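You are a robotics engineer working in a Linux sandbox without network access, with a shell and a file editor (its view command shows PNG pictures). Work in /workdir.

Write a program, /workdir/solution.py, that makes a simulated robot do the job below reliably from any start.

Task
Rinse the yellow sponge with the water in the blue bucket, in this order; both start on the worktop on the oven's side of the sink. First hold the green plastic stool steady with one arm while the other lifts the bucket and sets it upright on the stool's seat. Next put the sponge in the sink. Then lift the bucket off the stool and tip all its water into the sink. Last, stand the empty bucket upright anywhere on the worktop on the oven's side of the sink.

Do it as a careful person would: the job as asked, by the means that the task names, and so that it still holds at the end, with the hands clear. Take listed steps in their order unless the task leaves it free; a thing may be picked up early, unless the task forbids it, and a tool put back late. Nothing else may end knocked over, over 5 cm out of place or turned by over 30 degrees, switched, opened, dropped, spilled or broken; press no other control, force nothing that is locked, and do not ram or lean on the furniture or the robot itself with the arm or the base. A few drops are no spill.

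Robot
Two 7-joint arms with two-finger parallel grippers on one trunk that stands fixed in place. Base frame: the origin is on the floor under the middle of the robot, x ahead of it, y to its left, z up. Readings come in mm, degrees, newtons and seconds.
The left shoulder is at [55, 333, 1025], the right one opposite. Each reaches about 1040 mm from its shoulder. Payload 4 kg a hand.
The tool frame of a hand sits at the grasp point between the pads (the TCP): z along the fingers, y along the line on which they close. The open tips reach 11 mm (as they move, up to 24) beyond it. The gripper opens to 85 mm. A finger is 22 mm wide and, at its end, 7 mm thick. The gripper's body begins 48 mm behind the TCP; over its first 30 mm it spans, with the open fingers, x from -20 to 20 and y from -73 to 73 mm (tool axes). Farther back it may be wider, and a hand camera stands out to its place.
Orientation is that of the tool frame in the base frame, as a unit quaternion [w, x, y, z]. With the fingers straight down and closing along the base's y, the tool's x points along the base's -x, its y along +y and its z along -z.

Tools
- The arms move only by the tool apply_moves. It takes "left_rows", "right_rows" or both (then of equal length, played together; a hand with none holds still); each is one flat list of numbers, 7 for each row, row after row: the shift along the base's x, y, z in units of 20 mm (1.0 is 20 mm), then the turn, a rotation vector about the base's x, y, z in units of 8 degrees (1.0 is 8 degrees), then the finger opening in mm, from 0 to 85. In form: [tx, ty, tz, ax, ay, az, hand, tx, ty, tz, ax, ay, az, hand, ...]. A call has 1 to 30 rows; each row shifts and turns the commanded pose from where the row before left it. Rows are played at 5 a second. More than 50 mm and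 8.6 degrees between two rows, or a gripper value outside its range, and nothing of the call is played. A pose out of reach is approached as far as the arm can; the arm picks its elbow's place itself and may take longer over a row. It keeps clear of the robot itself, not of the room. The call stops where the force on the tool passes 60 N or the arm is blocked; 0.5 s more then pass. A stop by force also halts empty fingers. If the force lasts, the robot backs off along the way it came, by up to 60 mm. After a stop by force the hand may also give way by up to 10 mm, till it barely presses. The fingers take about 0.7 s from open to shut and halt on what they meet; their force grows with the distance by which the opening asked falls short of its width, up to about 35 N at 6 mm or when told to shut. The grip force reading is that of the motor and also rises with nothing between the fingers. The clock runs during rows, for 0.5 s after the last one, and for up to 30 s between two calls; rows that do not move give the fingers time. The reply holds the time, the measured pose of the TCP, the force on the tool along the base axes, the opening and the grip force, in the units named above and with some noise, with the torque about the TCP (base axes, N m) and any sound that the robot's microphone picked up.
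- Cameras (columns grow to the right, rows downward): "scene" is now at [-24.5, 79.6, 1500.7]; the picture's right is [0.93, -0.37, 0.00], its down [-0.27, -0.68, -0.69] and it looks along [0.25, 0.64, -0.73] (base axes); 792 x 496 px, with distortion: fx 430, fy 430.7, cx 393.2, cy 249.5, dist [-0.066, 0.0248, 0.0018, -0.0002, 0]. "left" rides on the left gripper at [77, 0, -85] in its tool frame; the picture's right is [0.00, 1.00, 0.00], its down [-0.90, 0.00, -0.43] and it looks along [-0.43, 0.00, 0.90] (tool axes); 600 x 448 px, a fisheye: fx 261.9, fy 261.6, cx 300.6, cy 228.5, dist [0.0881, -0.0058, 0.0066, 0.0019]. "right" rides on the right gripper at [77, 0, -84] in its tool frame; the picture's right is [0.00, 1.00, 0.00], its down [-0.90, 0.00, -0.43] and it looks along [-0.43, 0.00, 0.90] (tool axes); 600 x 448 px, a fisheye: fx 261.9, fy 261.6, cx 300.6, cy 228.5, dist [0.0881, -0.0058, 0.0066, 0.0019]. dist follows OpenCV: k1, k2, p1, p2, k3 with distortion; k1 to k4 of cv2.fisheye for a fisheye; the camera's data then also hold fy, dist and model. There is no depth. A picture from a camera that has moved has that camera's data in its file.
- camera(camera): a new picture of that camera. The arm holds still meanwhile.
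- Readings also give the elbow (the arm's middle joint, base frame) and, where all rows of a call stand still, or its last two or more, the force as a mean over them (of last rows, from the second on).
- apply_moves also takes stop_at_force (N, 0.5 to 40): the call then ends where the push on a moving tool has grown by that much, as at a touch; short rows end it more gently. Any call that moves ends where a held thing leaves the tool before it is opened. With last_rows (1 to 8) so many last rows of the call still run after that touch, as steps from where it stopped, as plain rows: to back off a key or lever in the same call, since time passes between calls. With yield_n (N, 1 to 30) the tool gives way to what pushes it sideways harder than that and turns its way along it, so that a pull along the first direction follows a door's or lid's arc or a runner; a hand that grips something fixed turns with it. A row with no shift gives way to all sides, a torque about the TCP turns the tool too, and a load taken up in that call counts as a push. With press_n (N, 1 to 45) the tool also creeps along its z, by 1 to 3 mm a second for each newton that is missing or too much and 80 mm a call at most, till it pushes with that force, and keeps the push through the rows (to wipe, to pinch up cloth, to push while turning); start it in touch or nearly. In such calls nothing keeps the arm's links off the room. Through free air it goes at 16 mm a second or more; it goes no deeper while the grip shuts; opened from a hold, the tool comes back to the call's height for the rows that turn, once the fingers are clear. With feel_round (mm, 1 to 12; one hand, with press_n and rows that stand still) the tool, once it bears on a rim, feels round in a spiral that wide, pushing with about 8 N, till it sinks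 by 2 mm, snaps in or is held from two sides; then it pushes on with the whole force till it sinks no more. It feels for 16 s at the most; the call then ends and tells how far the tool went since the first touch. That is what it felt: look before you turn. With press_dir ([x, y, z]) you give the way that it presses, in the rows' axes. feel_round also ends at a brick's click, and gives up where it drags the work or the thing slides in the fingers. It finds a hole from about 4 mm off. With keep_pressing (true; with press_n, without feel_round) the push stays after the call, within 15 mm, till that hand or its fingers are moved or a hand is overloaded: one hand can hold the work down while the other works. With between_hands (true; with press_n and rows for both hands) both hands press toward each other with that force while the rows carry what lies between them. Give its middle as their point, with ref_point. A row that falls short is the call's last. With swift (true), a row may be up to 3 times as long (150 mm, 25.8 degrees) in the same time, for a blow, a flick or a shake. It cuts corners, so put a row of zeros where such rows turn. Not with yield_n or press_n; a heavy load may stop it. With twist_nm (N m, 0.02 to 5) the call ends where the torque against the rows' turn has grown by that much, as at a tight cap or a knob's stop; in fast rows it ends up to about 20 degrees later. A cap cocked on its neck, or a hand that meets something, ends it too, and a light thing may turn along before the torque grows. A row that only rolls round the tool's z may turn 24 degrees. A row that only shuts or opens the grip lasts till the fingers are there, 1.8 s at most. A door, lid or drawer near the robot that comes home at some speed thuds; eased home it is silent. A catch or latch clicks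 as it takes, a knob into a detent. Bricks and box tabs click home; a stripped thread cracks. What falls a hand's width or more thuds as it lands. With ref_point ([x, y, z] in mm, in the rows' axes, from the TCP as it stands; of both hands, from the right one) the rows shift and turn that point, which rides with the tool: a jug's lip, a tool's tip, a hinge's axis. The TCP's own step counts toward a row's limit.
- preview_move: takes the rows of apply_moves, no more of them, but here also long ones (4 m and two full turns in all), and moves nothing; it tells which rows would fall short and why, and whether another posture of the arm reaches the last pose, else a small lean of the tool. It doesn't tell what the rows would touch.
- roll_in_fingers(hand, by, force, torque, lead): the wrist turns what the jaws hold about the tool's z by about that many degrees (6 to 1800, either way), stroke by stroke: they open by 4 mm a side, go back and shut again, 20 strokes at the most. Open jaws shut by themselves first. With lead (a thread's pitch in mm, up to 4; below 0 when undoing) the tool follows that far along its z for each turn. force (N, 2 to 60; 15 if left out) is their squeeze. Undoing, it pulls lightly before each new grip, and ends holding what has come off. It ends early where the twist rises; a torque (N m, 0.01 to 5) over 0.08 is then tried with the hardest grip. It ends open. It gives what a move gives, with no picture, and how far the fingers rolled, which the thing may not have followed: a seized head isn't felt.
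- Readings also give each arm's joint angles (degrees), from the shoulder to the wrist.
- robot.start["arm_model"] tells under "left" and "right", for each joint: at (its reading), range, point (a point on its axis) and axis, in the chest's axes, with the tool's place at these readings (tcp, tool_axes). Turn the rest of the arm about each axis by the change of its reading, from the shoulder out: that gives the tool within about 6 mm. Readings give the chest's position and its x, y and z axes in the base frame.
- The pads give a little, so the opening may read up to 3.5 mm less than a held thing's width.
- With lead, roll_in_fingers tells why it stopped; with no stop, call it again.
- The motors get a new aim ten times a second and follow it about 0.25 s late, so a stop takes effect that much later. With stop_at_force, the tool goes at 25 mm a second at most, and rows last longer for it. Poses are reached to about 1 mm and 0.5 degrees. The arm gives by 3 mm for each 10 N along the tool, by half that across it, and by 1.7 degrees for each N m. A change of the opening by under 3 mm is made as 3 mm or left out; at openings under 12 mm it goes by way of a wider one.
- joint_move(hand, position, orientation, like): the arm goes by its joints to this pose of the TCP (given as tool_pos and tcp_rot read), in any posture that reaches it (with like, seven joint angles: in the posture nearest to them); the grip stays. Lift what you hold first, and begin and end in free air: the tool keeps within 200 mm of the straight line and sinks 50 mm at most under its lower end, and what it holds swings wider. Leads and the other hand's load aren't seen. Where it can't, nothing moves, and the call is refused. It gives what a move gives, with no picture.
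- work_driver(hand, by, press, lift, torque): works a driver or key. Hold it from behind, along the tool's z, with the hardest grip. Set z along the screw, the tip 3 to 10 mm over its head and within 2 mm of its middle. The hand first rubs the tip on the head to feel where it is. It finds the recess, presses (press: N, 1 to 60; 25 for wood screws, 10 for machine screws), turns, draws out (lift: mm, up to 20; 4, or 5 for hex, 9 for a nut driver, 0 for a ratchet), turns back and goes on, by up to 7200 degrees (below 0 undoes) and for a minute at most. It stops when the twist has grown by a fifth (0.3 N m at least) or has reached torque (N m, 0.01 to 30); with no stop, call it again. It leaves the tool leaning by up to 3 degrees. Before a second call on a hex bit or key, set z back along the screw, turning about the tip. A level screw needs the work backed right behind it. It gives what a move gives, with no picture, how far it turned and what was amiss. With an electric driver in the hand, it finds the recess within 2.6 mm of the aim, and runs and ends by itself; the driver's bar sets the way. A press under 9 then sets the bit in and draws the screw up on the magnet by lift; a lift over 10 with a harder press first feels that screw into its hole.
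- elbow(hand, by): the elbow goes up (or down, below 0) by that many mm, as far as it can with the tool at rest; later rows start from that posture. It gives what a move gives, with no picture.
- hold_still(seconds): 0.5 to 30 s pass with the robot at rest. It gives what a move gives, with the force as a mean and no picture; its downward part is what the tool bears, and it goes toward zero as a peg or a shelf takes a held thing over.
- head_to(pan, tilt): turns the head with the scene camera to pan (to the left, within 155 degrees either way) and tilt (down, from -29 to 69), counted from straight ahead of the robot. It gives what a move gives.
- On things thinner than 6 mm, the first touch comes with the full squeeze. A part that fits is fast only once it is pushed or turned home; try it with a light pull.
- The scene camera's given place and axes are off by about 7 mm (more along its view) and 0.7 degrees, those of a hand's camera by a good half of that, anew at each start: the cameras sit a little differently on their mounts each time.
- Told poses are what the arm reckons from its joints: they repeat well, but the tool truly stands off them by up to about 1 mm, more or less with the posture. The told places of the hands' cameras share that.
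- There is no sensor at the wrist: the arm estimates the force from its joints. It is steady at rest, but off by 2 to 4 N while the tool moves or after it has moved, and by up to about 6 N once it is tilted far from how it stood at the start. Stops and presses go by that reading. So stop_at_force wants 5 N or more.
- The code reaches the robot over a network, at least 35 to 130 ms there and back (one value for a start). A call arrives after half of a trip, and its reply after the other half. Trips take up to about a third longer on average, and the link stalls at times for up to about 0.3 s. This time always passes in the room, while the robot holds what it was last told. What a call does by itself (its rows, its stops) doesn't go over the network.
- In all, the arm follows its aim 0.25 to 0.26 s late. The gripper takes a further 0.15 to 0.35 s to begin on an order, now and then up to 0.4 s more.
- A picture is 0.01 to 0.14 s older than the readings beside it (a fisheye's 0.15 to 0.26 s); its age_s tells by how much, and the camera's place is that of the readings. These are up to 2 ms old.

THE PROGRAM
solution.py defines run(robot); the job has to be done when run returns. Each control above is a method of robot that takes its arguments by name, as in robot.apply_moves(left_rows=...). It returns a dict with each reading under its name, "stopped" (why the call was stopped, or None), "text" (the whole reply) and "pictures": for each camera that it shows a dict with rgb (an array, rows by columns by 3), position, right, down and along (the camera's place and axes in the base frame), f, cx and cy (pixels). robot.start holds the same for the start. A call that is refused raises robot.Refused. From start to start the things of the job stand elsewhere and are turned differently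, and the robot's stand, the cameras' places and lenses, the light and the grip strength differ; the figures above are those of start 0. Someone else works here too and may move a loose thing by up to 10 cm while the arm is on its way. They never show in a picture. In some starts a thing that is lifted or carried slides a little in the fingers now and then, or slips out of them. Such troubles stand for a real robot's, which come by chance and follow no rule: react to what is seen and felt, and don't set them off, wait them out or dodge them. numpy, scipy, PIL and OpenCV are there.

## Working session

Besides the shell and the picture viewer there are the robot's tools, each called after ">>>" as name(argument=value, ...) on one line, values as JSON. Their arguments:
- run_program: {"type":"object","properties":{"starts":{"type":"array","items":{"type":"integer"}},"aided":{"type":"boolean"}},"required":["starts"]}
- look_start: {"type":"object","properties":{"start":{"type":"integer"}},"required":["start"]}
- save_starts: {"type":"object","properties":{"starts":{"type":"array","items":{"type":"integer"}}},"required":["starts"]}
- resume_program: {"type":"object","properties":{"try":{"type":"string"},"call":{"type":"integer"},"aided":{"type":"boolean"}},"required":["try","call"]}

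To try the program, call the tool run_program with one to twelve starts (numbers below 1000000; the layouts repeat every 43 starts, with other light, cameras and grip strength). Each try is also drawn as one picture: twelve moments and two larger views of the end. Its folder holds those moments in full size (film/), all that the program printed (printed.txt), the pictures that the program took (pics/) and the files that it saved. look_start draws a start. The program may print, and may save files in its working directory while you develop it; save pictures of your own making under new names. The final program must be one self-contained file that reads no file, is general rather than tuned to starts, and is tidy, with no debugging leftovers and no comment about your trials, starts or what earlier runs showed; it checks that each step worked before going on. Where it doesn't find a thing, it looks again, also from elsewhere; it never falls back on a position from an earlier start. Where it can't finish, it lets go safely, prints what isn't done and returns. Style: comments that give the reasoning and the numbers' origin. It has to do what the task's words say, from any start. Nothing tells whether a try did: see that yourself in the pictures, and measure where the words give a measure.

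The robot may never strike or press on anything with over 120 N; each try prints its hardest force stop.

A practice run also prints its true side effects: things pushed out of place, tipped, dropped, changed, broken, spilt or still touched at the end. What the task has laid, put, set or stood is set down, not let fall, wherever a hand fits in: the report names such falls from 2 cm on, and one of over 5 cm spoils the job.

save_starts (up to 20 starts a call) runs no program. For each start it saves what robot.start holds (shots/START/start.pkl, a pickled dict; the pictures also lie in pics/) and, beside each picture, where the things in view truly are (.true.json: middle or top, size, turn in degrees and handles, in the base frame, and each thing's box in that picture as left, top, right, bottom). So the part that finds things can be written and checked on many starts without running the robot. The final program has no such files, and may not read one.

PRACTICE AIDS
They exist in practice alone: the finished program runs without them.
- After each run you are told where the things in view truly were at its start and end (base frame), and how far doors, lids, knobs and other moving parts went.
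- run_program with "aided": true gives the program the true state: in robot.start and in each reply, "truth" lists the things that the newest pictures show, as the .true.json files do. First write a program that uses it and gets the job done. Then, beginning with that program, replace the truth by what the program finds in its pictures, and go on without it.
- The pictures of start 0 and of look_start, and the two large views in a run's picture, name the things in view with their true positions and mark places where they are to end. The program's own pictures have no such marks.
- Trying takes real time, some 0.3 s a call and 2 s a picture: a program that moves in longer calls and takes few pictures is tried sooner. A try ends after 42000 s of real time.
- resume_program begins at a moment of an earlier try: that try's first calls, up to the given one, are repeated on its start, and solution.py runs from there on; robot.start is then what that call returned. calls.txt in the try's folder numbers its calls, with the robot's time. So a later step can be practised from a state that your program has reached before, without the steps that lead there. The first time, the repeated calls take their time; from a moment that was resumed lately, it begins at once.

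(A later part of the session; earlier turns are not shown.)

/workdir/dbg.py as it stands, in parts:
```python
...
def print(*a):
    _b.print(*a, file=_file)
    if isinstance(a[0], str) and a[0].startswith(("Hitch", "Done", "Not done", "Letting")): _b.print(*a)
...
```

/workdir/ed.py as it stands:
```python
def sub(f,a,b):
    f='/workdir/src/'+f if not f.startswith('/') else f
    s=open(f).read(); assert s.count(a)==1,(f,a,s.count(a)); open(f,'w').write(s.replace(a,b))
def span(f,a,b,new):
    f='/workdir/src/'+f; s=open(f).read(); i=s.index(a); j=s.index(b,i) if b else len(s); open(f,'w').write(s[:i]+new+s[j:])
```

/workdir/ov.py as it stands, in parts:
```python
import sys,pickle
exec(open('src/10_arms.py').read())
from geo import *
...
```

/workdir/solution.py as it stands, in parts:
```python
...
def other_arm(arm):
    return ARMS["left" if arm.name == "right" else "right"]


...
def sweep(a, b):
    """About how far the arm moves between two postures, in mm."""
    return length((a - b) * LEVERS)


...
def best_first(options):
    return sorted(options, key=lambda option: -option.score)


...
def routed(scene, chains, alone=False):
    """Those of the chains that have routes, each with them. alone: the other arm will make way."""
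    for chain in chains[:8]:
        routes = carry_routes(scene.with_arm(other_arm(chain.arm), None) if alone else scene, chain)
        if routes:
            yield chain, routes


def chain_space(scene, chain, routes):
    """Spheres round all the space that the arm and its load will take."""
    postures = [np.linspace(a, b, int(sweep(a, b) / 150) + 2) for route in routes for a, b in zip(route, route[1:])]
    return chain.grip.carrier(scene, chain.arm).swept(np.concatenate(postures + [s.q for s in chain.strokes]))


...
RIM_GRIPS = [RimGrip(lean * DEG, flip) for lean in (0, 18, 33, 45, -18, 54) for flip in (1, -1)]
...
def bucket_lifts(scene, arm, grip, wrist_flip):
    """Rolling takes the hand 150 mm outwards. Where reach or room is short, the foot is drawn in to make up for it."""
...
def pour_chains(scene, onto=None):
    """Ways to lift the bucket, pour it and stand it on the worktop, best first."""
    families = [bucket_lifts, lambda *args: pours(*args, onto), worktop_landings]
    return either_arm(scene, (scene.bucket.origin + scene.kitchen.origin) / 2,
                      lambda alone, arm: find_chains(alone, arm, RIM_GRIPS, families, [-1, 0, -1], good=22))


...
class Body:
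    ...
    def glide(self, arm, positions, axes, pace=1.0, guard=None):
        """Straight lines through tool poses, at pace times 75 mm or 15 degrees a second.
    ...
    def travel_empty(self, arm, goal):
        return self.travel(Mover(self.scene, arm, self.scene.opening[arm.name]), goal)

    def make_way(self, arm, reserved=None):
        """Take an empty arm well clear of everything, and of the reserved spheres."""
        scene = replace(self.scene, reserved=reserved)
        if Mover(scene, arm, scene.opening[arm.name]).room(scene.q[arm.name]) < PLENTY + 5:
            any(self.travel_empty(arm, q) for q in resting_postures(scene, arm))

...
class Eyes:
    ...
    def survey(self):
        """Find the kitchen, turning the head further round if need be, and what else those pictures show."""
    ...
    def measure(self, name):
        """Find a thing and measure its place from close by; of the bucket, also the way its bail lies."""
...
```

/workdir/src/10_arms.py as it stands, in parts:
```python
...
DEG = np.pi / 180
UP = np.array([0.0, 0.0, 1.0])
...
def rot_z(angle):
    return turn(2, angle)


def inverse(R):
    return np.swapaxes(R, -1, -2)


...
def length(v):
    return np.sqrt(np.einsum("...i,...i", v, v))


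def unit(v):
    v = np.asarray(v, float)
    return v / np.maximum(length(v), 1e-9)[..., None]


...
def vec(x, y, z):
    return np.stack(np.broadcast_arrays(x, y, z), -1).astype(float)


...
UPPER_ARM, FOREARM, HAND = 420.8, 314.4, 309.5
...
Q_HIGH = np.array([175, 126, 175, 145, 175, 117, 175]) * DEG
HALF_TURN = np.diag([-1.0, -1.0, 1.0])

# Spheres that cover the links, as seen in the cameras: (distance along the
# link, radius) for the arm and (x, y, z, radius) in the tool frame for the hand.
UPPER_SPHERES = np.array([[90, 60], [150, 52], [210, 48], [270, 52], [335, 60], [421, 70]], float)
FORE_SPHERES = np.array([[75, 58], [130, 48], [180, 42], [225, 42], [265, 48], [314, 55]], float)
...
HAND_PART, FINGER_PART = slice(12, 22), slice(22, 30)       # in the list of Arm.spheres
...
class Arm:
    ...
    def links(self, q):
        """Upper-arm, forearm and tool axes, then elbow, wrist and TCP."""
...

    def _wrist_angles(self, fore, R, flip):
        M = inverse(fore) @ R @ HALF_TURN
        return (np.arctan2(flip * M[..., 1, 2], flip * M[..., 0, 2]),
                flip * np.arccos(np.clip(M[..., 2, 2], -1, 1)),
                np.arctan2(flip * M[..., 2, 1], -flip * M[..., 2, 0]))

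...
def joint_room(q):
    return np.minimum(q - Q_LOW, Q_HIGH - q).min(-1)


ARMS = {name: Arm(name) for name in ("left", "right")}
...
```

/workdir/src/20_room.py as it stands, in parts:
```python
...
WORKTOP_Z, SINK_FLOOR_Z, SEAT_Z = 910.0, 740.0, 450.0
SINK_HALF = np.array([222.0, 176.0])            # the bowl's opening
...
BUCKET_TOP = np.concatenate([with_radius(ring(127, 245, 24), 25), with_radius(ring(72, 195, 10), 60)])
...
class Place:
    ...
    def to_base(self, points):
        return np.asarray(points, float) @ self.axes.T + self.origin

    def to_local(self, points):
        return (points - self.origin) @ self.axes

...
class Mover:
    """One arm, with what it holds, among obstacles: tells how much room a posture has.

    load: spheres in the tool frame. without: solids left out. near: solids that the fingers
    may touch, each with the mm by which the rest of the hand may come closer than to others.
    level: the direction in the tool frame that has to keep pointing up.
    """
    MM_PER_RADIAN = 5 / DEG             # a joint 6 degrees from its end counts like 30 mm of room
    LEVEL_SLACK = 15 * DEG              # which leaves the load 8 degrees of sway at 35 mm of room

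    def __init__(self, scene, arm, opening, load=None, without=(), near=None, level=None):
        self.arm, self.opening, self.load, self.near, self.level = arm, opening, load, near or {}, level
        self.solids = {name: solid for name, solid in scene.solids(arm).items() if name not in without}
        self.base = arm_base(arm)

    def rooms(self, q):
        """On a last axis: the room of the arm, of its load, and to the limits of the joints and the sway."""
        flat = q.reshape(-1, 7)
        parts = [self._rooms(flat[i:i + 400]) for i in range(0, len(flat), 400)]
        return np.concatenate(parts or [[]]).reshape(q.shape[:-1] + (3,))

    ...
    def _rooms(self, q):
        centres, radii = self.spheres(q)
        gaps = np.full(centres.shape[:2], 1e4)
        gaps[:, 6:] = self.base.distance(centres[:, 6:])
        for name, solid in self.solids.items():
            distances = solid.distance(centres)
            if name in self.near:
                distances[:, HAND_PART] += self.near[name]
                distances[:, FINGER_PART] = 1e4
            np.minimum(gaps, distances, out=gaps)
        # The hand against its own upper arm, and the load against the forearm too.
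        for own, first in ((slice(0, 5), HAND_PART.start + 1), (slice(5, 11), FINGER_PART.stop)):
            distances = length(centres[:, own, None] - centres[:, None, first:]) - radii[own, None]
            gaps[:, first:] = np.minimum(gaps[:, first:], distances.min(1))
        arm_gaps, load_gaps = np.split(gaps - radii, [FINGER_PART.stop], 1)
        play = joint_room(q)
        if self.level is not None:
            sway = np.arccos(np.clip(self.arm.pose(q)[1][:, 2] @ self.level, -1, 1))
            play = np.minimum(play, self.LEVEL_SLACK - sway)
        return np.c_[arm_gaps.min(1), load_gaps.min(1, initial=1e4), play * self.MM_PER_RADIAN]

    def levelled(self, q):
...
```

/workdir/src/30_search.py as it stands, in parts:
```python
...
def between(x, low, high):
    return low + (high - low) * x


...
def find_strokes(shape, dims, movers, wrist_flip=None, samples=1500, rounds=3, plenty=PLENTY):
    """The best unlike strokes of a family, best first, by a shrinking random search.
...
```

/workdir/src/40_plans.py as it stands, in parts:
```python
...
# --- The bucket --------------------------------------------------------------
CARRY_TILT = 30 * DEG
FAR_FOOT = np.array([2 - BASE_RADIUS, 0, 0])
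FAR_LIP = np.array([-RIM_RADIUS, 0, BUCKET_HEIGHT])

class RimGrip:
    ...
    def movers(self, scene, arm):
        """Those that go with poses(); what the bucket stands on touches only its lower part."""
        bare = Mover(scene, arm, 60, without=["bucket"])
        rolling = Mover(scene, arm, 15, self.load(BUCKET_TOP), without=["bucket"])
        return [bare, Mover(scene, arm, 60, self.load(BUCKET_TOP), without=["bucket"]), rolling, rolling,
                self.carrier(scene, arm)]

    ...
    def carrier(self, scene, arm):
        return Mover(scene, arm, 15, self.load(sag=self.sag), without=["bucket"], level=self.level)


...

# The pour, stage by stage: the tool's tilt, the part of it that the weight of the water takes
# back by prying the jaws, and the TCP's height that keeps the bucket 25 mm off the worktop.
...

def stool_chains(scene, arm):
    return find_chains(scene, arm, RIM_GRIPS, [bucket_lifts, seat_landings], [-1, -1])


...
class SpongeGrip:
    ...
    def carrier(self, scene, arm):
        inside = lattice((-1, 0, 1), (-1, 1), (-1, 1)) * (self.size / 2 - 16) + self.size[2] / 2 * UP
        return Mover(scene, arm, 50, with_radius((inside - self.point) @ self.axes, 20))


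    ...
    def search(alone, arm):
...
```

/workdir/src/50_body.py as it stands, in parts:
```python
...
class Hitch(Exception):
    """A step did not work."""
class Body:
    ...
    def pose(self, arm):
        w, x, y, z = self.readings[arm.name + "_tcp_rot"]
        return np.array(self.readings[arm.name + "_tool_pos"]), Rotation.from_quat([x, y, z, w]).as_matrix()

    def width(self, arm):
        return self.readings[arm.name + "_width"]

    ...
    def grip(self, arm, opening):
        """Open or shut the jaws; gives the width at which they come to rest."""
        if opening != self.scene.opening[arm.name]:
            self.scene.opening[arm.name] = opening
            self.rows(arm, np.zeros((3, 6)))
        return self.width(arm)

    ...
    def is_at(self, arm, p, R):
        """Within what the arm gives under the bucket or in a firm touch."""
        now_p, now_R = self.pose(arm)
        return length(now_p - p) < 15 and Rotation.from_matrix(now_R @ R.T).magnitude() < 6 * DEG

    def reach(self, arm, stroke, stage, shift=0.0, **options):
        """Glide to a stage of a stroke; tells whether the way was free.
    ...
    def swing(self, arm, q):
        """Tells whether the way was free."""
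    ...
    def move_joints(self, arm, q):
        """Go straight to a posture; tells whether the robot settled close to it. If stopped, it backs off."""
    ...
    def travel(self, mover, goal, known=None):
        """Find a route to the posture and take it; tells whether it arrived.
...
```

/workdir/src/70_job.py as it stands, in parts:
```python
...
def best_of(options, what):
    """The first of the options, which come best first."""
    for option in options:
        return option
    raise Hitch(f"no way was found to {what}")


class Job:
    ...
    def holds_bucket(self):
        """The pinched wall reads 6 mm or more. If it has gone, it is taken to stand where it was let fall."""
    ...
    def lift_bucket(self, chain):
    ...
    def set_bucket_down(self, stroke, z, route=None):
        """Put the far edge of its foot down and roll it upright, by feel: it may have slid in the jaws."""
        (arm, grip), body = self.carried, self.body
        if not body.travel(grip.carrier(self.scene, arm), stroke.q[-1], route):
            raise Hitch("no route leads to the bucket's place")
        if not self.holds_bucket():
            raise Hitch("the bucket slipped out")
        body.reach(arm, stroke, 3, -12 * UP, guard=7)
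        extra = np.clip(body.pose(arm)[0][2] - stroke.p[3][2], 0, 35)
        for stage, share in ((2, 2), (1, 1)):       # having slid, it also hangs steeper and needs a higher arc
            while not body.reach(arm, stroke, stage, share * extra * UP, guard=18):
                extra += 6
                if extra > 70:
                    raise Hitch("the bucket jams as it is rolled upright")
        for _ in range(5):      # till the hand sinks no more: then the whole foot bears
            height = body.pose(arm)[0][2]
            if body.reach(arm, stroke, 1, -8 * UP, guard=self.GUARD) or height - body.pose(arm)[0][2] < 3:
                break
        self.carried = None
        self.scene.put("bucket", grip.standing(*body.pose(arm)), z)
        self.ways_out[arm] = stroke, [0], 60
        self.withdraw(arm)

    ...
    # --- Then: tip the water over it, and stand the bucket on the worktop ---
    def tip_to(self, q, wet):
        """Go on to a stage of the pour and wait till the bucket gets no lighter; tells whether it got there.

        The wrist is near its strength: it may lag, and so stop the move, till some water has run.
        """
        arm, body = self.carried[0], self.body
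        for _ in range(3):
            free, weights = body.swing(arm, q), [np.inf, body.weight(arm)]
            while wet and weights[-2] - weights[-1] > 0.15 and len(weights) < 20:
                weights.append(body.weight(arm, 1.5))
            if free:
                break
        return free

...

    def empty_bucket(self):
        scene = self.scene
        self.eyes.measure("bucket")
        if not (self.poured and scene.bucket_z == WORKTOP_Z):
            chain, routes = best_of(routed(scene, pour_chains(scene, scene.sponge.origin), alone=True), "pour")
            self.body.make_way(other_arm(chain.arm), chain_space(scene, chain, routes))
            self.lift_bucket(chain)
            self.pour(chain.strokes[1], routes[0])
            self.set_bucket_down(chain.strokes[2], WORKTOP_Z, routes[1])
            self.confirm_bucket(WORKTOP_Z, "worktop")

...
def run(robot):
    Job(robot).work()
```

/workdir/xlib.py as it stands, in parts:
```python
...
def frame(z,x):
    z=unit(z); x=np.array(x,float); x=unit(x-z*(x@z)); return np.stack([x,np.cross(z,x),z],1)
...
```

```bash
cd /workdir
cat > t37.py <<'E'
from dev import *
import re
def torques(arm,q,load):
    upper,fore,tool,elbow,wrist,tcp=arm.links(q); u,f,t=upper[:,2],fore[:,2],tool[:,2]
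    a=q*arm.signs
    mw=(9.81*(0.678*45.5+0.5*136+1.05*212)+load*HAND)*t; ww=9.81*2.228+load
    me=mw+(ww*FOREARM+9.81*(0.93*75.5+0.678*272))*f; we=ww+9.81*1.608
    ms=me+(we*UPPER_ARM+9.81*1.1636*428)*u
    Tw,Te,Ts=(np.cross(m,-UP)/1000 for m in (mw,me,ms))
    return np.array([Ts@upper[:,1],Te@u,Te@fore[:,1],Tw@f,Tw@(fore@rot_z(a[4]))[:,1]])
np.set_printoptions(precision=1)
rows=[]
for f in sorted(glob.glob('runs/02*/log.txt')):
    for l in open(f):
        m=re.search(r'#(\d+)\s+(.*?) F \[.*?\] w ([\d.]+) q \[(.*?)\] \| b \[(.*?)\] y\S+ t(\d+)',l)
        if not m or not 4<float(m[3])<30 or int(m[6])<32: continue
        q=np.radians(eval(m[4])); b=np.array(eval(m[5])); arm=min(ARMS.values(),key=lambda a:length(a.pose(q)[0]-b))
        F=eval(re.search(r'F (\[.*?\])',l)[1]); load=12.3 if F[2]<-7.5 else 3.7
        rows.append((f[5:-8],m[1],m[2][:40],load,torques(arm,q,load)))
        w=re.search(r'want (\[.*?\])',l)
        if w: rows.append((f[5:-8],m[1],'  (wanted)',load,torques(arm,np.radians(eval(w[1])),load)))
for r in sorted(rows,key=lambda r:-abs(r[4][0]))[:45]: print(*r)
print()
for r in sorted(rows,key=lambda r:-abs(r[4][3:]).max())[:14]: print(*r)
E
python3 t37.py; grep -n -B4 -A3 STOPPED runs/020*/log.txt | cut -c1-220
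```

```text
023_start63 30 STRAYED want [45, 66, 14, 14, -53, 99, 4 12.3 [37.6  3.9 11.8  4.3 -0.6]
023_start63 30 NOT AT off [-99, 17, 72] 21.2 deg T [0.0 12.3 [37.6  3.9 11.8  4.3 -0.6]
023_start63 33 weight 9.3 12.3 [37.3  4.1 11.3  4.3 -1.6]
020_start29 43 weight 10.4 12.3 [37.3 -4.7 11.5 -4.2 -1.9]
020_start29 41 follow STRAYED want [2, 74, -10, 45, -24 12.3 [37.3 -1.9 16.8 -3.7  3.2]
023_start63 30   (wanted) 12.3 [36.8  3.3 12.4  4.3  0.4]
023_start43 101 weight 11.8 12.3 [36.6  2.  15.7  4.1  3.8]
023_start43 102 weight 11.5 12.3 [36.6  2.  15.7  4.1  3.8]
023_start43 103 weight 11.7 12.3 [36.6  2.  15.7  4.1  3.8]
023_start59 39 weight 13.1 12.3 [-36.1   0.1  10.8   3.   -1.6]
023_start59 36 NOT AT off [-7, 7, -31] 2.7 deg T [0.01, 12.3 [-36.1   0.1  10.6   2.9  -1.7]
023_start59 34 NOT AT off [-8, 8, -35] 3.2 deg T [0.18, 12.3 [-36.    0.1  10.5   2.9  -1.8]
023_start59 35 NOT AT off [-7, 7, -33] 3.1 deg T [0.14, 12.3 [-35.9   0.1  10.4   2.9  -2. ]
023_start59 37 NOT AT off [-6, 6, -28] 2.5 deg T [0.24, 12.3 [-35.9   0.   10.5   2.9  -1.8]
023_start59 38 NOT AT off [-6, 5, -25] 2.3 deg T [-0.14 12.3 [-35.9   0.   10.5   2.9  -1.8]
023_start57 148 weight 15.7 12.3 [35.6  6.8 12.1  6.8 -0.1]
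023_start57 149 weight 15.7 12.3 [35.6  6.8 12.1  6.8 -0.1]
023_start53 137 weight 9.0 12.3 [35.5 -6.8 12.  -6.8  0.2]
023_start53 138 weight 8.9 12.3 [35.5 -6.8 12.  -6.8  0.2]
020_start42 131 follow ok 12.3 [34.3 -0.6 14.1 -6.6 -0.5]
020_start42 132 weight 9.5 12.3 [34.3 -0.6 14.1 -6.6 -0.5]
020_start42 133 weight 9.6 12.3 [34.3 -0.6 14.1 -6.6 -0.5]
020_start28 157 follow ok 12.3 [33.9  8.4 15.6  5.6  2. ]
020_start28 158 weight 8.7 12.3 [33.8  8.3 15.5  5.7  2. ]
023_start43 105 weight 10.3 12.3 [33.7  0.9 16.8  5.4  1.3]
020_start42 128 follow ok 12.3 [33.7 -1.8 12.1 -6.2 -1.6]
020_start42 129 weight 9.9 12.3 [33.7 -1.8 12.1 -6.2 -1.6]
020_start28 159 weight 9.2 12.3 [33.6  8.6 15.5  5.7  1.8]
020_start28 156 weight 9.7 12.3 [33.6  7.  15.5  5.   3.3]
020_start28 155 weight 9.6 12.3 [33.6  7.3 15.7  5.   3.2]
020_start42 130 weight 10.4 12.3 [33.4 -1.7 12.1 -6.3 -1.4]
023_start43 106 weight 9.5 12.3 [33.4  0.9 16.8  5.4  1.4]
023_start43 107 weight 8.6 12.3 [33.4  0.9 16.8  5.4  1.4]
023_start43 108 weight 8.3 12.3 [33.4  0.9 16.8  5.4  1.4]
023_start43 109 weight 8.1 12.3 [33.4  0.9 16.8  5.4  1.4]
023_start43 110 weight 7.8 12.3 [33.4  0.9 16.8  5.4  1.4]
023_start43 111 weight 7.9 12.3 [33.4  0.9 16.8  5.4  1.4]
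021_start47 163 weight 12.8 12.3 [33.3 -0.9 12.3 -6.7  0.7]
021_start47 164 weight 12.5 12.3 [33.3 -0.9 12.3 -6.7  0.7]
021_start47 165 weight 12.3 12.3 [33.3 -0.9 12.3 -6.7  0.7]
021_start47 166 weight 12.3 12.3 [33.3 -0.9 12.3 -6.7  0.7]
023_start54 120 weight 12.4 12.3 [33.2  7.2 16.1  5.8  1.1]
020_start42 29 weight 10.1 12.3 [33.1  0.7  9.4 -3.4 -2.7]
023_start54 122 weight 10.5 12.3 [32.9  7.3 16.3  5.7  1.1]
023_start54 121 weight 9.5 12.3 [32.9  7.2 16.2  5.7  1.1]

023_start57 145 weight 13.9 12.3 [32.3  5.4 12.6  6.9 -0.9]
023_start57 146 weight 14.7 12.3 [32.3  5.4 12.6  6.9 -0.9]
023_start57 144 weight 14.8 12.3 [32.3  5.4 12.6  6.9 -0.9]
023_start53 137 weight 9.0 12.3 [35.5 -6.8 12.  -6.8  0.2]
023_start53 138 weight 8.9 12.3 [35.5 -6.8 12.  -6.8  0.2]
023_start57 148 weight 15.7 12.3 [35.6  6.8 12.1  6.8 -0.1]
023_start57 149 weight 15.7 12.3 [35.6  6.8 12.1  6.8 -0.1]
023_start53 132 weight 12.5 12.3 [30.7 -4.9 12.4 -6.8 -1.6]
023_start53 133 weight 12.1 12.3 [30.7 -4.9 12.4 -6.8 -1.6]
023_start53 134 weight 11.6 12.3 [30.7 -4.9 12.4 -6.8 -1.6]
023_start53 135 weight 12.2 12.3 [30.7 -4.9 12.4 -6.8 -1.6]
023_start65 105 weight 8.4 12.3 [-31.8  10.7   7.4   6.8   0.2]
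023_start65 106 weight 8.6 12.3 [-31.8  10.7   7.4   6.8   0.2]
023_start57 141 weight 15.6 12.3 [30.2  4.8 13.6  6.7  0.1]
runs/020_start29/log.txt-32- 117.8 #38  reach 4  free off [3, 0, -7] F [-0.6, 0.8, -12.8] w 10.5 q [-39, 34, -9, 42, -8, 48, -14] | b [737, -770, 1108] y-173 t42 st [474, -183] 140 sp [528, -849, 926]
runs/020_start29/log.txt-33- 118.9 #39  weight 11.4 F [-3.2, 0.0, -11.4] w 10.5 q [-39, 34, -8, 41, -8, 50, -14] | b [733, -772, 1107] y-173 t42 st [474, -183] 140 sp [528, -849, 926]
runs/020_start29/log.txt-34- 118.9 #39 == lift_bucket | b [733, -772, 1107] y-173 t42 st [474, -183] 140 sp [528, -849, 926]
runs/020_start29/log.txt-35- 122.7 #41  follow STRAYED want [2, 74, -10, 45, -24, 108, 115] F [-0.5, 1.7, -9.8] w 10.8 q [-15, 51, 8, 33, -44, 62, 17] | b [880, -438, 950] y-133 t43 st [474, -183] 140 sp [528, -849, 926]
runs/020_start29/log.txt:36:      #42 joint_move STOPPED stopped (right hand): the arm was blocked; the commanded pose is now the measured one []
runs/020_start29/log.txt-37-Hitch: the right arm was stopped on its way.
runs/020_start29/log.txt:38:      #43 hold_still STOPPED stopped (right hand): the arm was blocked; the commanded pose is now the measured one []
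runs/020_start29/log.txt-39- 126.2 #43  weight 10.4 F [2.3, -1.0, -10.4] w 11.9 q [-12, 86, 2, 36, -53, 67, 47] | b [756, -278, 498] y-107 t50 st [455, -181] 136 sp [528, -849, 926]
runs/020_start29/log.txt:40:      #44 joint_move STOPPED stopped (right hand): the arm was blocked; the commanded pose is now the measured one []
runs/020_start29/log.txt-41-Letting go is not safe: the right arm was stopped on its way.
runs/020_start29/log.txt-42-Not done: set the bucket on the held stool; put the sponge in the sink; tip the water into the sink and stand the bucket on the worktop; leave the stool where it stood.
--
runs/020_start30/log.txt-35-   #34 recheck stool [245, -521] y74 err [17, 6] 6 [h450 seen 841 stray 0.11 firm 188]
runs/020_start30/log.txt-36- 145.0 #35  reach 2 14 free off [0, 0, 0] F [0.7, 1.1, 1.6] w 85.1 q [-146, 120, -3, 78, -73, 36, 22] | b [658, -133, 1042] y-231 t0 st [228, -527] 158 sp [975, 27, 926]
runs/020_start30/log.txt-37- 146.7 #36  grip 0 F [4.0, -1.9, 4.4] w 51.5 q [-148, 120, -4, 79, -75, 35, 27] | b [658, -133, 1042] y-231 t0 st [230, -522] 158 sp [975, 27, 926]
runs/020_start30/log.txt-38- 153.3 #37  reach 3 14 free off [1, 1, 2] F [3.8, 3.8, 7.4] w 49.9 q [-137, 118, 5, 53, -63, 56, -8] | b [658, -133, 1042] y-231 t0 st [115, -574] 171 sp [975, 27, 926]
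runs/020_start30/log.txt:39:      #38 apply_moves STOPPED None ["right hand out of reach, approached as far as the arm can: row 1 (row 1: the arm can't take that pose from this posture; short by 0.0 mm and 4.0 degrees)"]
runs/020_start30/log.txt-40- 158.1 #39  reach 5  free off [1, 0, -1] F [3.0, 1.4, 0.4] w 84.8 q [-143, 107, 9, 65, -60, 58, -4] | b [658, -133, 1042] y-231 t0 st [110, -572] 173 sp [975, 27, 926]
runs/020_start30/log.txt-41-   #44 sight stool hand True [110, -566] y82 err [0, 6] 0 0.0 [h450 seen 793 stray 0.00 firm 95]
runs/020_start30/log.txt-42- 170.1 #44 measured stool [110, -566] y82 err [0, 6] 0 | b [658, -133, 1042] y-231 t0 st [110, -572] 173 sp [975, 27, 926]
--
runs/020_start30/log.txt-58- 245.4 #65  reach 3  free off [1, -2, -1] F [3.0, 1.1, -2.4] w 10.9 q [22, 20, -9, 62, 24, 65, 3] | b [626, -61, 1075] y-236 t28 st [111, -575] 173 sp [975, 27, 926]
runs/020_start30/log.txt-59- 246.8 #66  reach 4  free off [1, 1, -1] F [2.0, -1.1, -12.6] w 8.3 q [24, 22, -9, 48, 26, 76, 7] | b [634, -88, 1117] y-232 t38 st [111, -575] 173 sp [975, 27, 926]
runs/020_start30/log.txt-60- 247.9 #67  weight 10.6 F [0.3, 0.6, -10.6] w 8.3 q [24, 22, -9, 48, 24, 76, 8] | b [633, -85, 1119] y-232 t37 st [111, -575] 173 sp [975, 27, 926]
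runs/020_start30/log.txt-61- 247.9 #67 == lift_bucket | b [633, -85, 1119] y-232 t37 st [111, -575] 173 sp [975, 27, 926]
runs/020_start30/log.txt:62:      #70 joint_move STOPPED stopped (right hand): the arm was blocked (upper arm on something outside); the commanded pose is now the measured one []
runs/020_start30/log.txt-63-Hitch: the right arm was stopped on its way.
runs/020_start30/log.txt-64- 259.7 #71  weight 15.7 F [-1.6, 0.0, -15.7] w 8.3 q [101, -33, -38, 74, 17, 109, -10] | b [-101, -243, 1183] y-151 t40 st [111, -575] 173 sp [975, 27, 926]
runs/020_start30/log.txt-65- 271.9 #76  weight 11.7 F [2.5, 2.2, -11.7] w 8.3 q [37, 18, 0, 54, 26, 79, -4] | b [584, -50, 1118] y-238 t36 st [111, -575] 173 sp [975, 27, 926]
```

```bash
cd /workdir && python3 - <<'E'
from ed import *
sub('10_arms.py','''HALF_TURN = np.diag([-1.0, -1.0, 1.0])
''','''HALF_TURN = np.diag([-1.0, -1.0, 1.0])
# N m with which the upper arm, the forearm and the hand, each with all beyond it, weigh on the shoulder
# when level (from the usual masses of such an arm), and the sum at which the shoulder's motor gives way.
LINK_MOMENTS, SHOULDER_STRENGTH = np.array([22.3, 10.5, 4.0]), 39.0
''')
sub('10_arms.py','''    def _wrist_angles(self''','''    def strain(self, q, weight):
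        """The torque on the joint that lifts the upper arm, with this weight (N) in the hand."""
        upper, fore, tool, _, _, tcp = self.links(q)
        moment = np.stack([upper[..., 2], fore[..., 2], tool[..., 2]], -1) @ LINK_MOMENTS
        moment += weight * (tcp - self.shoulder) / 1000
        return np.abs(np.sum(np.cross(moment, UP) * upper[..., 1], -1))

    def _wrist_angles(self''')
sub('20_room.py','''    load: spheres in the tool frame. without: solids left out. near: solids that the fingers
    may touch, each with the mm by which the rest of the hand may come closer than to others.
    level: the direction in the tool frame that has to keep pointing up.
    """
    MM_PER_RADIAN = 5 / DEG             # a joint 6 degrees from its end counts like 30 mm of room
''','''    load: spheres in the tool frame, of a weight in N. without: solids left out. near: solids that the
    fingers and the load may touch, each with the mm by which the rest of the hand may come closer
    than to others. level: the direction in the tool frame that has to keep pointing up.
    """
    MM_PER_RADIAN = 5 / DEG             # a joint 6 degrees from its end counts like 30 mm of room,
    MM_PER_NM = 20                      # and so do 1.5 N m of strength over the 1 that moving takes
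''')
sub('20_room.py','''load=None, without=(), near=None, level=None):
        self.arm, self.opening, self.load, self.near, self.level = arm, opening, load, near or {}, level
''','''load=None, weight=0.0, without=(), near=None, level=None):
        self.arm, self.opening, self.load, self.weight = arm, opening, load, weight
        self.near, self.level = near or {}, level
''')
sub('20_room.py','and to the limits of the joints and the sway."""','and to the limits of joints, strength and sway."""')
sub('20_room.py','distances[:, FINGER_PART] = 1e4','distances[:, FINGER_PART.start:] = 1e4')
sub('20_room.py','''        play = joint_room(q)
        if self.level is not None:
            sway = np.arccos(np.clip(self.arm.pose(q)[1][:, 2] @ self.level, -1, 1))
            play = np.minimum(play, self.LEVEL_SLACK - sway)
        return np.c_[arm_gaps.min(1), load_gaps.min(1, initial=1e4), play * self.MM_PER_RADIAN]
''','''        play = joint_room(q) * self.MM_PER_RADIAN
        if self.weight:
            play = np.minimum(play, (SHOULDER_STRENGTH - 1 - self.arm.strain(q, self.weight)) * self.MM_PER_NM)
        if self.level is not None:
            sway = np.arccos(np.clip(self.arm.pose(q)[1][:, 2] @ self.level, -1, 1))
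            play = np.minimum(play, (self.LEVEL_SLACK - sway) * self.MM_PER_RADIAN)
        return np.c_[arm_gaps.min(1), load_gaps.min(1, initial=1e4), play]
''')
sub('40_plans.py','''CARRY_TILT = 30 * DEG
''','''CARRY_TILT = 30 * DEG
FULL_WEIGHT = 13.0      # N; it reads 10 to 13 with its water, 3.5 without
''')
sub('40_plans.py','''rolling = Mover(scene, arm, 15, self.load(BUCKET_TOP), without=["bucket"])''','''rolling = Mover(scene, arm, 15, self.load(BUCKET_TOP), FULL_WEIGHT / 2, without=["bucket"])''')
sub('40_plans.py','''self.load(sag=self.sag), without''','''self.load(sag=self.sag), FULL_WEIGHT, without''')
span('40_plans.py','# The pour, stage by stage','def stool_chains','''# The pour. Between 65 and 78 degrees the water weighs on the pinch with up to 1 N m, which may pry the
# jaws open. So there the bucket goes low enough for its foot to rest on the worktop, and it keeps
# advancing: a foot that trails cannot jam. Each stage has the bucket's tilt, the TCP's height over the
# worktop, the lip's advance, the weight in the hand, and how far it may stand back or aside to spare reach.
POUR_TILTS, POUR_HEIGHTS, POUR_ADVANCES, POUR_WEIGHTS, POUR_BEFORE, POUR_AFTER = np.array([
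    (27 * DEG, 352, -60, FULL_WEIGHT, 1, 0),
    (45 * DEG, 360, -100, FULL_WEIGHT, 0.5, 0),
    (59 * DEG, 345, -110, FULL_WEIGHT, 0, 0),       # the foot is 25 mm up
    (65 * DEG, 309, -45, 12, 0, 0),                 # it touches
    (72 * DEG, 293, -15, 11, 0, 0),                 # the water runs
    (79 * DEG, 272, 15, 6, 0, 0),                   # 0.15 l is left
    (89 * DEG, 292, 15, 4, 0, 0.5),
    (101 * DEG, 295, 15, 4, 0, 1)]).T
POUR_SAG = 3 * DEG      # by which the tool tilts more than the bucket
POUR_PROPPED, POUR_WET = range(3, 6), range(4, 8)
THROW = 30.0            # mm that the stream flies forward on its way down


def pours(scene, arm, grip, wrist_flip, onto=None):
    """Pours whose stream falls well inside the sink, and on the point onto if there is one."""
    def inside(points):
        return (SINK_HALF - np.abs(scene.kitchen.to_local(points)[..., :2])).min(-1)

    def shape(x):
        spot = scene.kitchen.to_base(vec(*((2 * x[:, 1:3] - 1) * (SINK_HALF - 45)).T, 0))[:, None]
        swings = between(x[:, 3:5], -40, 40) * DEG
        heading = x[:, :1] * 2 * np.pi + swings @ [POUR_BEFORE, POUR_AFTER]
        forward = -rot_z(heading)[..., 0]
        back = unit((arm.shoulder - spot) * [1, 1, 0]) * (200 * x[:, 5:6] * POUR_BEFORE)[..., None]
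        lip = spot + back + POUR_ADVANCES[:, None] * forward
        p, R = grip.tool(FAR_LIP, lip, heading, POUR_TILTS + POUR_SAG, -POUR_SAG)
        p[..., 2] = WORKTOP_Z + POUR_HEIGHTS
        stream = np.minimum(inside(lip - 25 * forward), inside(lip + (THROW + 50) * forward))[:, POUR_WET].min(1)
        foot = inside(lip - 260 * forward)[:, POUR_PROPPED].max(1)
        cost = (0.1 * np.maximum(100 - stream, 0) + 2 * np.maximum(45 - stream, 0) + 2 * np.maximum(foot + 35, 0)
                + 3 * np.abs(swings).sum(1))
        if onto is not None:
            cost = cost + 0.2 * np.maximum(length((spot[:, 0] + THROW * forward[:, POUR_WET[0]] - onto)[:, :2]) - 10, 0)
        return p, R, cost

    load = np.concatenate([grip.load(), grip.load(sag=-8 * DEG)])
    movers = [grip.carrier(scene, arm)] + [Mover(scene, arm, 15, load, weight, without=["bucket"], near={"counter": 0})
                                           for weight in POUR_WEIGHTS[1:]]
    return find_strokes(shape, 6, movers, wrist_flip, samples=4000, rounds=6)


def stream_point(grip, pour):
    """Where most of this pour's water meets the sink's floor."""
    B = pour.R[POUR_WET[:2]] @ inverse(grip.axes)
    points = pour.p[POUR_WET[:2]] + B @ (FAR_LIP - grip.point) + THROW * unit(B[..., 2] * [1, 1, 0])
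    return vec(*points.mean(0)[:2], SINK_FLOOR_Z)


''')
span('70_job.py','    def tip_to(self','    def empty_bucket','''    def tip_to(self, stroke, stage):
        """Go on to a stage of the pour and wait till the bucket gets no lighter; tells whether it got there.

        The wrist is near its strength: it may lag, and so stop the move, till some water has run.
        """
        arm, body = self.carried[0], self.body
        for _ in range(2):
            free, weights = body.swing(arm, stroke.q[stage]), [np.inf, body.weight(arm)]
            while stage in POUR_WET and weights[-2] - weights[-1] > 0.15 and len(weights) < 20:
                weights.append(body.weight(arm, 2.5))
            if free:
                break
        return free

    def pour(self, stroke, route):
        (arm, grip), body = self.carried, self.body
        if not body.travel(grip.carrier(self.scene, arm), stroke.q[0], route):
            raise Hitch("no route leads to the sink")
        if not self.holds_bucket():
            raise Hitch("the bucket slipped out")
        widest = body.width(arm) + 6        # pried jaws widen by 0.5 mm for each degree that the bucket lags
        for stage in range(1, len(stroke.q)):
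            if not (self.tip_to(stroke, stage) and body.width(arm) < widest):
                break
        else:
            self.poured = body.is_at(arm, stroke.p[-1], stroke.R[-1])
        for earlier in range(stage - 1, -1, -1):
            if earlier not in POUR_PROPPED:
                body.move_joints(arm, stroke.q[earlier])
        if not self.poured:
            raise Hitch("the bucket was not emptied")

''')
E
./build.sh; export OMP_NUM_THREADS=1; (python3 t2.py 0 3 6 7 11 12 14 17 19 22 25 26 32 33 34 36 39 40 9 10 16 18 20 23 24 35 38 42 > /tmp/a.txt 2>&1 &  python3 t2.py 29 2 1 15 21 31 37 28 4 30 41 5 8 13 27 > /tmp/b.txt 2>&1 & sleep 560); cat /tmp/a.txt /tmp/b.txt
```

```text
2225 solution.py
0 A right leg sc 66 ease 36 room 36 grip 2 rooms 39 40 sc 38 38 3s
   pour left 24 grip 4 [40, 40, 40] [39, 33, 38] 16s [-147.  -63.] | 
3 A right leg sc 64 ease 33 room 35 grip 2 rooms 40 40 sc 33 38 6s
   pour left 22 grip 4 [40, 40, 40] [31, 33, 38] 25s [-152.  -69.] | left sponge 24 [25, 40] miss 23 1s
6 A right leg sc 66 ease 37 room 37 grip 3 rooms 40 40 sc 38 39 3s
   pour left 20 grip 4 [40, 39, 40] [30, 30, 39] 25s [-144.  -80.] | DRAG left 40 47 [ 43. -86.] left sponge 36 [40, 40] miss 17 2s
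7 A right leg sc 66 ease 32 room 32 grip 2 rooms 40 40 sc 39 38 3s
   pour left 23 grip 4 [40, 40, 40] [38, 32, 39] 11s [-152.  -74.] | DRAG left 27 29 [  46. -122.] left sponge 33 [40, 40] miss 26 2s
11 A right leg sc 67 ease 34 room 35 grip 3 rooms 40 40 sc 39 39 2s
   pour left 20 grip 6 [35, 39, 40] [33, 29, 39] 17s [-149.  -75.] | left sponge 13 [13, 40] miss 52 1s
12 A right leg sc 66 ease 34 room 35 grip 3 rooms 40 40 sc 39 39 3s
   pour left 21 grip 2 [40, 36, 40] [38, 27, 39] 27s [-150.  -77.] | left sponge 34 [40, 40] miss 22 0s
14 A right leg sc 67 ease 27 room 28 grip 3 rooms 40 40 sc 38 38 3s
   pour left 24 grip 4 [40, 40, 40] [38, 33, 39] 20s [-153.  -71.] | 
17 A right leg sc 66 ease 31 room 31 grip 3 rooms 40 40 sc 39 39 3s
   pour left 23 grip 4 [40, 40, 40] [38, 33, 39] 14s [-88. -80.] | 
19 A right leg sc 66 ease 34 room 35 grip 2 rooms 40 40 sc 39 39 2s
   pour left 24 grip 4 [40, 40, 40] [38, 33, 38] 25s [-142.  -71.] | left sponge -9 [13, 40] miss 79 DRAG left 40 44 [ 20. -98.] left sponge 37 [40, 40] miss 14 2s
22 A right leg sc 66 ease 34 room 36 grip 2 rooms 40 40 sc 38 38 2s
   pour left 24 grip 6 [40, 40, 40] [38, 34, 38] 29s [ 33. -79.] | 
25 A right leg sc 66 ease 36 room 36 grip 3 rooms 40 40 sc 39 39 4s
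   pour left 23 grip 6 [40, 40, 40] [35, 34, 38] 12s [-65. -66.] | 
26 A right leg sc 66 ease 37 room 37 grip 3 rooms 40 40 sc 39 39 3s
   pour left 23 grip 4 [40, 40, 40] [39, 33, 38] 15s [-134.  -70.] | left sponge 14 [14, 40] miss 23 1s
32 A right leg sc 60 ease 25 room 32 grip 3 rooms 40 39 sc 39 25 7s
   pour left 18 grip 7 [40, 31, 40] [38, 25, 39] 29s [-106.  -54.] | 
33 A right leg sc 67 ease 36 room 37 grip 3 rooms 40 40 sc 39 39 2s
   pour left 22 grip 6 [40, 40, 40] [34, 33, 39] 11s [-20. -79.] | 
34 A right leg sc 67 ease 36 room 36 grip 2 rooms 40 40 sc 39 39 3s
   pour left 25 grip 6 [40, 40, 40] [39, 34, 38] 26s [-145.  -53.] | 
36 A right leg sc 65 ease 33 room 34 grip 2 rooms 40 40 sc 38 36 3s
   pour left 21 grip 4 [40, 40, 40] [32, 33, 38] 30s [-155.  -76.] | 
39 A right leg sc 64 ease 34 room 34 grip 4 rooms 39 40 sc 37 38 3s
   pour left 22 grip 6 [40, 40, 40] [34, 33, 38] 24s [-152.  -63.] | 
40 A right leg sc 66 ease 35 room 36 grip 2 rooms 40 40 sc 38 38 2s
   pour left 25 grip 4 [40, 40, 40] [39, 33, 39] 15s [-149.  -64.] | 
9 D right leg sc 66 ease 33 room 33 grip 2 rooms 40 40 sc 39 38 3s
   pour left 22 grip 4 [40, 38, 40] [39, 30, 40] 17s [-152.  -76.] | left sponge 32 [40, 40] miss 42 0s
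10 D right leg sc 54 ease 12 room 37 grip 4 rooms 40 31 sc 39 12 52s
   pour left 22 grip 6 [40, 40, 40] [32, 32, 39] 20s [-155.  -69.] | 
16 D right leg sc 64 ease 34 room 35 grip 2 rooms 40 40 sc 39 36 16s
29 E left leg sc 60 ease 31 room 31 grip 11 rooms 40 40 sc 38 38 3s
   pour right 28 grip 5 [40, 38, 40] [38, 37, 40] 14s [-70. -76.] | right sponge 29 [40, 40] miss 8 1s
2 C left press sc 36 ease 29 room 40 grip 7 rooms 40 39 sc 38 29 16s
   pour right 26 grip 5 [40, 38, 40] [39, 35, 40] 13s [-88. -86.] | right sponge 30 [40, 40] miss 41 0s
1 B right press sc 26 ease 6 room 40 grip 3 rooms 40 30 sc 26 6 29s
   pour left 21 grip 3 [30, 38, 40] [29, 34, 39] 32s [ -94. -101.] | DRAG left 28 26 [-159.  -96.] left sponge 36 [40, 40] miss 18 2s
15 B right press sc 18 ease 4 room 7 grip 4 rooms 40 40 sc 38 34 13s
   pour left 23 grip 4 [40, 40, 40] [38, 33, 38] 17s [ 23. -93.] | left sponge 18 [40, 40] miss 16 1s
21 B right press sc 21 ease -2 room 28 grip 4 rooms 40 23 sc 37 -2 16s
   shift [-90.   0.] left 32 33 right press sc 32 ease 19 room 40 grip 4 rooms 39 37 sc 37 19 63s
   pour left 22 grip 9 [40, 40, 40] [38, 34, 38] 30s [ 69. -76.] | DRAG left 40 36 [-140. -223.] left sponge 37 [40, 40] miss 4 1s
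31 B right press sc 20 ease 7 room 11 grip 2 rooms 40 40 sc 38 30 16s
   pour left 23 grip 3 [40, 38, 40] [28, 32, 40] 23s [-91. -93.] | left sponge 30 [40, 40] miss 30 1s
37 B right press sc 24 ease 2 room 34 grip 8 rooms 40 29 sc 39 2 16s
   pour left 22 grip 3 [31, 37, 40] [29, 32, 39] 30s [-101. -101.] | left sponge -5 [20, 38] miss 29 DRAG left 40 42 [-170.  -60.] left sponge 36 [40, 40] miss 17 1s
28 C NO HOLD 3s
   relay [-412. -185.] 37 left leg sc 51 ease 5 room 26 grip 6 rooms 40 9 sc 38 5 59s
   pour right 2 grip 6 [10, 31, 40] [8, 24, 33] 22s [ 52. -83.] | right sponge 8 [20, 40] miss 60 1s
4 C left leg sc 40 ease -11 room 32 grip 4 rooms 40 6 sc 2 -11 13s
   shift [  19. -139.] right 34 34 left press sc 34 ease 23 room 40 grip 5 rooms 40 25 sc 38 23 87s
   pour right 18 grip 5 [26, 38, 40] [25, 29, 36] 21s [-106. -106.] | DRAG right 40 29 [-135.   15.] DRAG right 40 43 [-135.  -76.] right sponge 30 [40, 40] miss 27 2s
30 C NO HOLD 5s
```

```bash
cd /workdir && python3 - <<'E'
from ed import *
sub('70_job.py','''                extra += 6
                if extra > 70:
                    raise Hitch("the bucket jams as it is rolled upright")
''','''                extra += 6
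                if extra > 70 or not self.holds_bucket():
                    raise Hitch("the bucket jammed or slipped out as it was rolled upright")
''')
E
cat > x5.py <<'E'

def run(robot):
    j = Job(robot); b = j.body; sc = j.scene
    j.eyes.survey(); j.eyes.measure("bucket")
    arm = ARMS["left"]
    for gi in (0, 2, 3, 4, 5, 6, 7, 10, 11):
        g = RIM_GRIPS[gi]
        S = best_first([s for f in (1, -1) for s in bucket_lifts(sc, arm, g, f)])
        S = sorted([s for s in S if s.score > 25], key=lambda s: sweep(s.q[0], sc.q["left"]))
        if not S: print("none", gi); continue
        s = S[0]; b.grip(arm, 60)
        if not b.travel_empty(arm, s.q[0]): continue
        b.reach(arm, s, 1, guard=14); b.grip(arm, 30)
        d = unit(s.p[1] - s.p[0])
        b.glide(arm, [s.p[1] + 45 * d], [s.R[1]], pace=0.12, guard=7)
        print("GRIP", gi, "lean/flip", [(l, f) for l in (0, 18, 33, 45, -18, 54) for f in (1, -1)][gi], "depth", 1175 - b.pose(arm)[0][2], "planned", 265 - g.point[2], b.readings["left_ft_force"], b.readings["left_torque"])
        b.reach(arm, s, 1); b.grip(arm, 60); b.reach(arm, s, 0)
    j.eyes.measure("bucket")
    chain, routes = best_of(routed(sc, pour_chains(sc), alone=True), "pour")
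    b.make_way(other_arm(chain.arm), chain_space(sc, chain, routes))
    j.lift_bucket(chain); j.pour(chain.strokes[1], routes[0]); j.set_bucket_down(chain.strokes[2], WORKTOP_Z, routes[1])
E
cat src/*.py dbg.py x5.py > solution.py; sleep 400; tail -n +41 /tmp/a.txt; tail -n +22 /tmp/b.txt
```

```text
16 D right leg sc 64 ease 34 room 35 grip 2 rooms 40 40 sc 39 36 16s
   pour left 24 grip 6 [40, 40, 40] [39, 33, 38] 20s [-26. -77.] | left sponge 36 [40, 40] miss 8 0s
18 D right leg sc 64 ease 33 room 34 grip 5 rooms 40 40 sc 38 35 6s
   pour left 22 grip 6 [40, 40, 40] [35, 33, 39] 23s [-36. -78.] | left sponge 27 [36, 40] miss 6 2s
20 D right leg sc 65 ease 32 room 33 grip 4 rooms 40 40 sc 39 39 5s
   pour left 20 grip 6 [40, 40, 40] [38, 30, 39] 18s [-151.  -77.] | DRAG left 40 47 [-62. -86.] left sponge 21 [38, 40] miss 38 3s
23 D right leg sc 61 ease 31 room 37 grip 5 rooms 40 40 sc 37 31 7s
   pour left 22 grip 6 [39, 40, 40] [35, 34, 38] 22s [-146.  -71.] | left sponge 32 [35, 40] miss 32 0s
24 D right leg sc 65 ease 32 room 33 grip 5 rooms 40 40 sc 39 38 3s
   pour left 5 grip 5 [40, 16, 40] [39, 8, 40] 20s [-132.  -68.] | left sponge 28 [40, 40] miss 29 2s
35 D right leg sc 65 ease 33 room 34 grip 4 rooms 40 40 sc 39 38 3s
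   pour left 18 grip 6 [40, 35, 40] [39, 28, 39] 15s [-149.  -78.] | 
38 D right leg sc 64 ease 34 room 34 grip 7 rooms 40 40 sc 36 38 6s
   pour left 21 grip 4 [40, 36, 40] [32, 30, 40] 23s [-150.  -75.] | left sponge 21 [40, 40] miss 85 2s
42 D right leg sc 65 ease 34 room 34 grip 7 rooms 40 39 sc 38 38 5s
   pour left 4 grip 7 [40, 16, 40] [39, 8, 40] 20s [-127.  -48.] | DRAG left 18 15 [-177. -118.] left sponge 35 [40, 40] miss 16 1s
30 C NO HOLD 5s
   shift [-113.  -82.] right 33 33 left press sc 35 ease 29 room 39 grip 4 rooms 40 40 sc 38 29 101s
   pour right 24 grip 4 [40, 40, 40] [39, 33, 40] 17s [ 65. -87.] | right sponge -2 [20, 40] miss 31 DRAG right 33 13 [ -97. -163.] right sponge 28 [40, 40] miss 28 3s
41 C left leg sc 36 ease -7 room 19 grip 2 rooms 40 3 sc -4 -7 28s
   shift [  -6. -190.] right 31 30 left press sc 34 ease 27 room 40 grip 8 rooms 40 36 sc 38 27 173s
   pour right 21 grip 3 [34, 38, 40] [31, 32, 35] 22s [-110. -106.] | right sponge 16 [40, 40] miss 81 1s
5 B NO HOLD 8s
   shift [-139.  -13.] left 33 32 right press sc 33 ease 21 room 40 grip 4 rooms 40 36 sc 30 21 62s
   pour left 25 grip 5 [37, 38, 40] [35, 35, 40] 15s [-84. -69.] | left sponge 26 [33, 40] miss 14 2s
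8 B NO HOLD 7s
   shift [-59. -68.] left 28 27 right press sc 16 ease 12 room 19 grip 5 rooms 40 40 sc 37 14 57s
```

>>> run_program(starts=[57], aided=true)

```text
start 57: the program ran to its end; ended at 257 s after 108 calls; force stops 0; side effects: none; picture: runs/024_start57/film.png
truly, at the start (base frame, mm): plastic stool middle [482.0, 108.0, 225.0], turned 128.0 degrees; bucket middle [342.0, 600.0, 1042.0], turned 94.0 degrees; green stool seat top [482.0, 108.0, 450.0], turned 128.0 degrees; sponge middle [323.0, 1027.0, 926.0]; sink bowl inside top [772.0, 793.0, 740.0], turned 0.0 degrees; sink bowl middle [772.0, 794.0, 752.0], turned 0.0 degrees; bucket handle middle [475.0, 608.0, 1148.0], turned to 93.0 degrees (shut 93.0, open -93.0); kitchen scale tare button middle [85.0, 574.0, 929.0], slid to -0.0 (shut 0.0, open 2.0); kitchen scale middle [30.0, 660.0, 919.0], turned 0.0 degrees
truly, at the end (base frame, mm): plastic stool middle [482.0, 108.0, 225.0], turned 128.0 degrees; bucket middle [280.0, 651.0, 1042.0], turned -147.0 degrees; green stool seat top [482.0, 108.0, 450.0], turned 128.0 degrees; sink bowl inside top [772.0, 793.0, 740.0], turned 0.0 degrees; sink bowl middle [772.0, 794.0, 752.0], turned 0.0 degrees; left baking unit worktop top [144.0, 788.0, 910.0], turned 0.0 degrees; bucket handle middle [209.0, 763.0, 1148.0], turned to 93.0 degrees (shut 93.0, open -93.0)
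truly, parts that move: bucket handle turns from 93 (shut) to -93 (open) degrees: 93 at the start, 79.1 to 93 on the way, 93 at the end; kitchen scale tare button slides from 0 (shut) to 2 (open) mm: -0 at the start, -0 to -0 on the way, -0 at the end; top baking unit drawer slides from 0 (shut) to 475 (open) mm: 0 at the start, 0 to 0 on the way, 0 at the end; tap spout turns from 0 (shut) to 60 (open) degrees: 0 at the start, 0 to 0 on the way, 0 at the end; tap lever turns from 0 (shut) to 40 (open) degrees: -0 at the start, -0 to -0 on the way, -0 at the end
```

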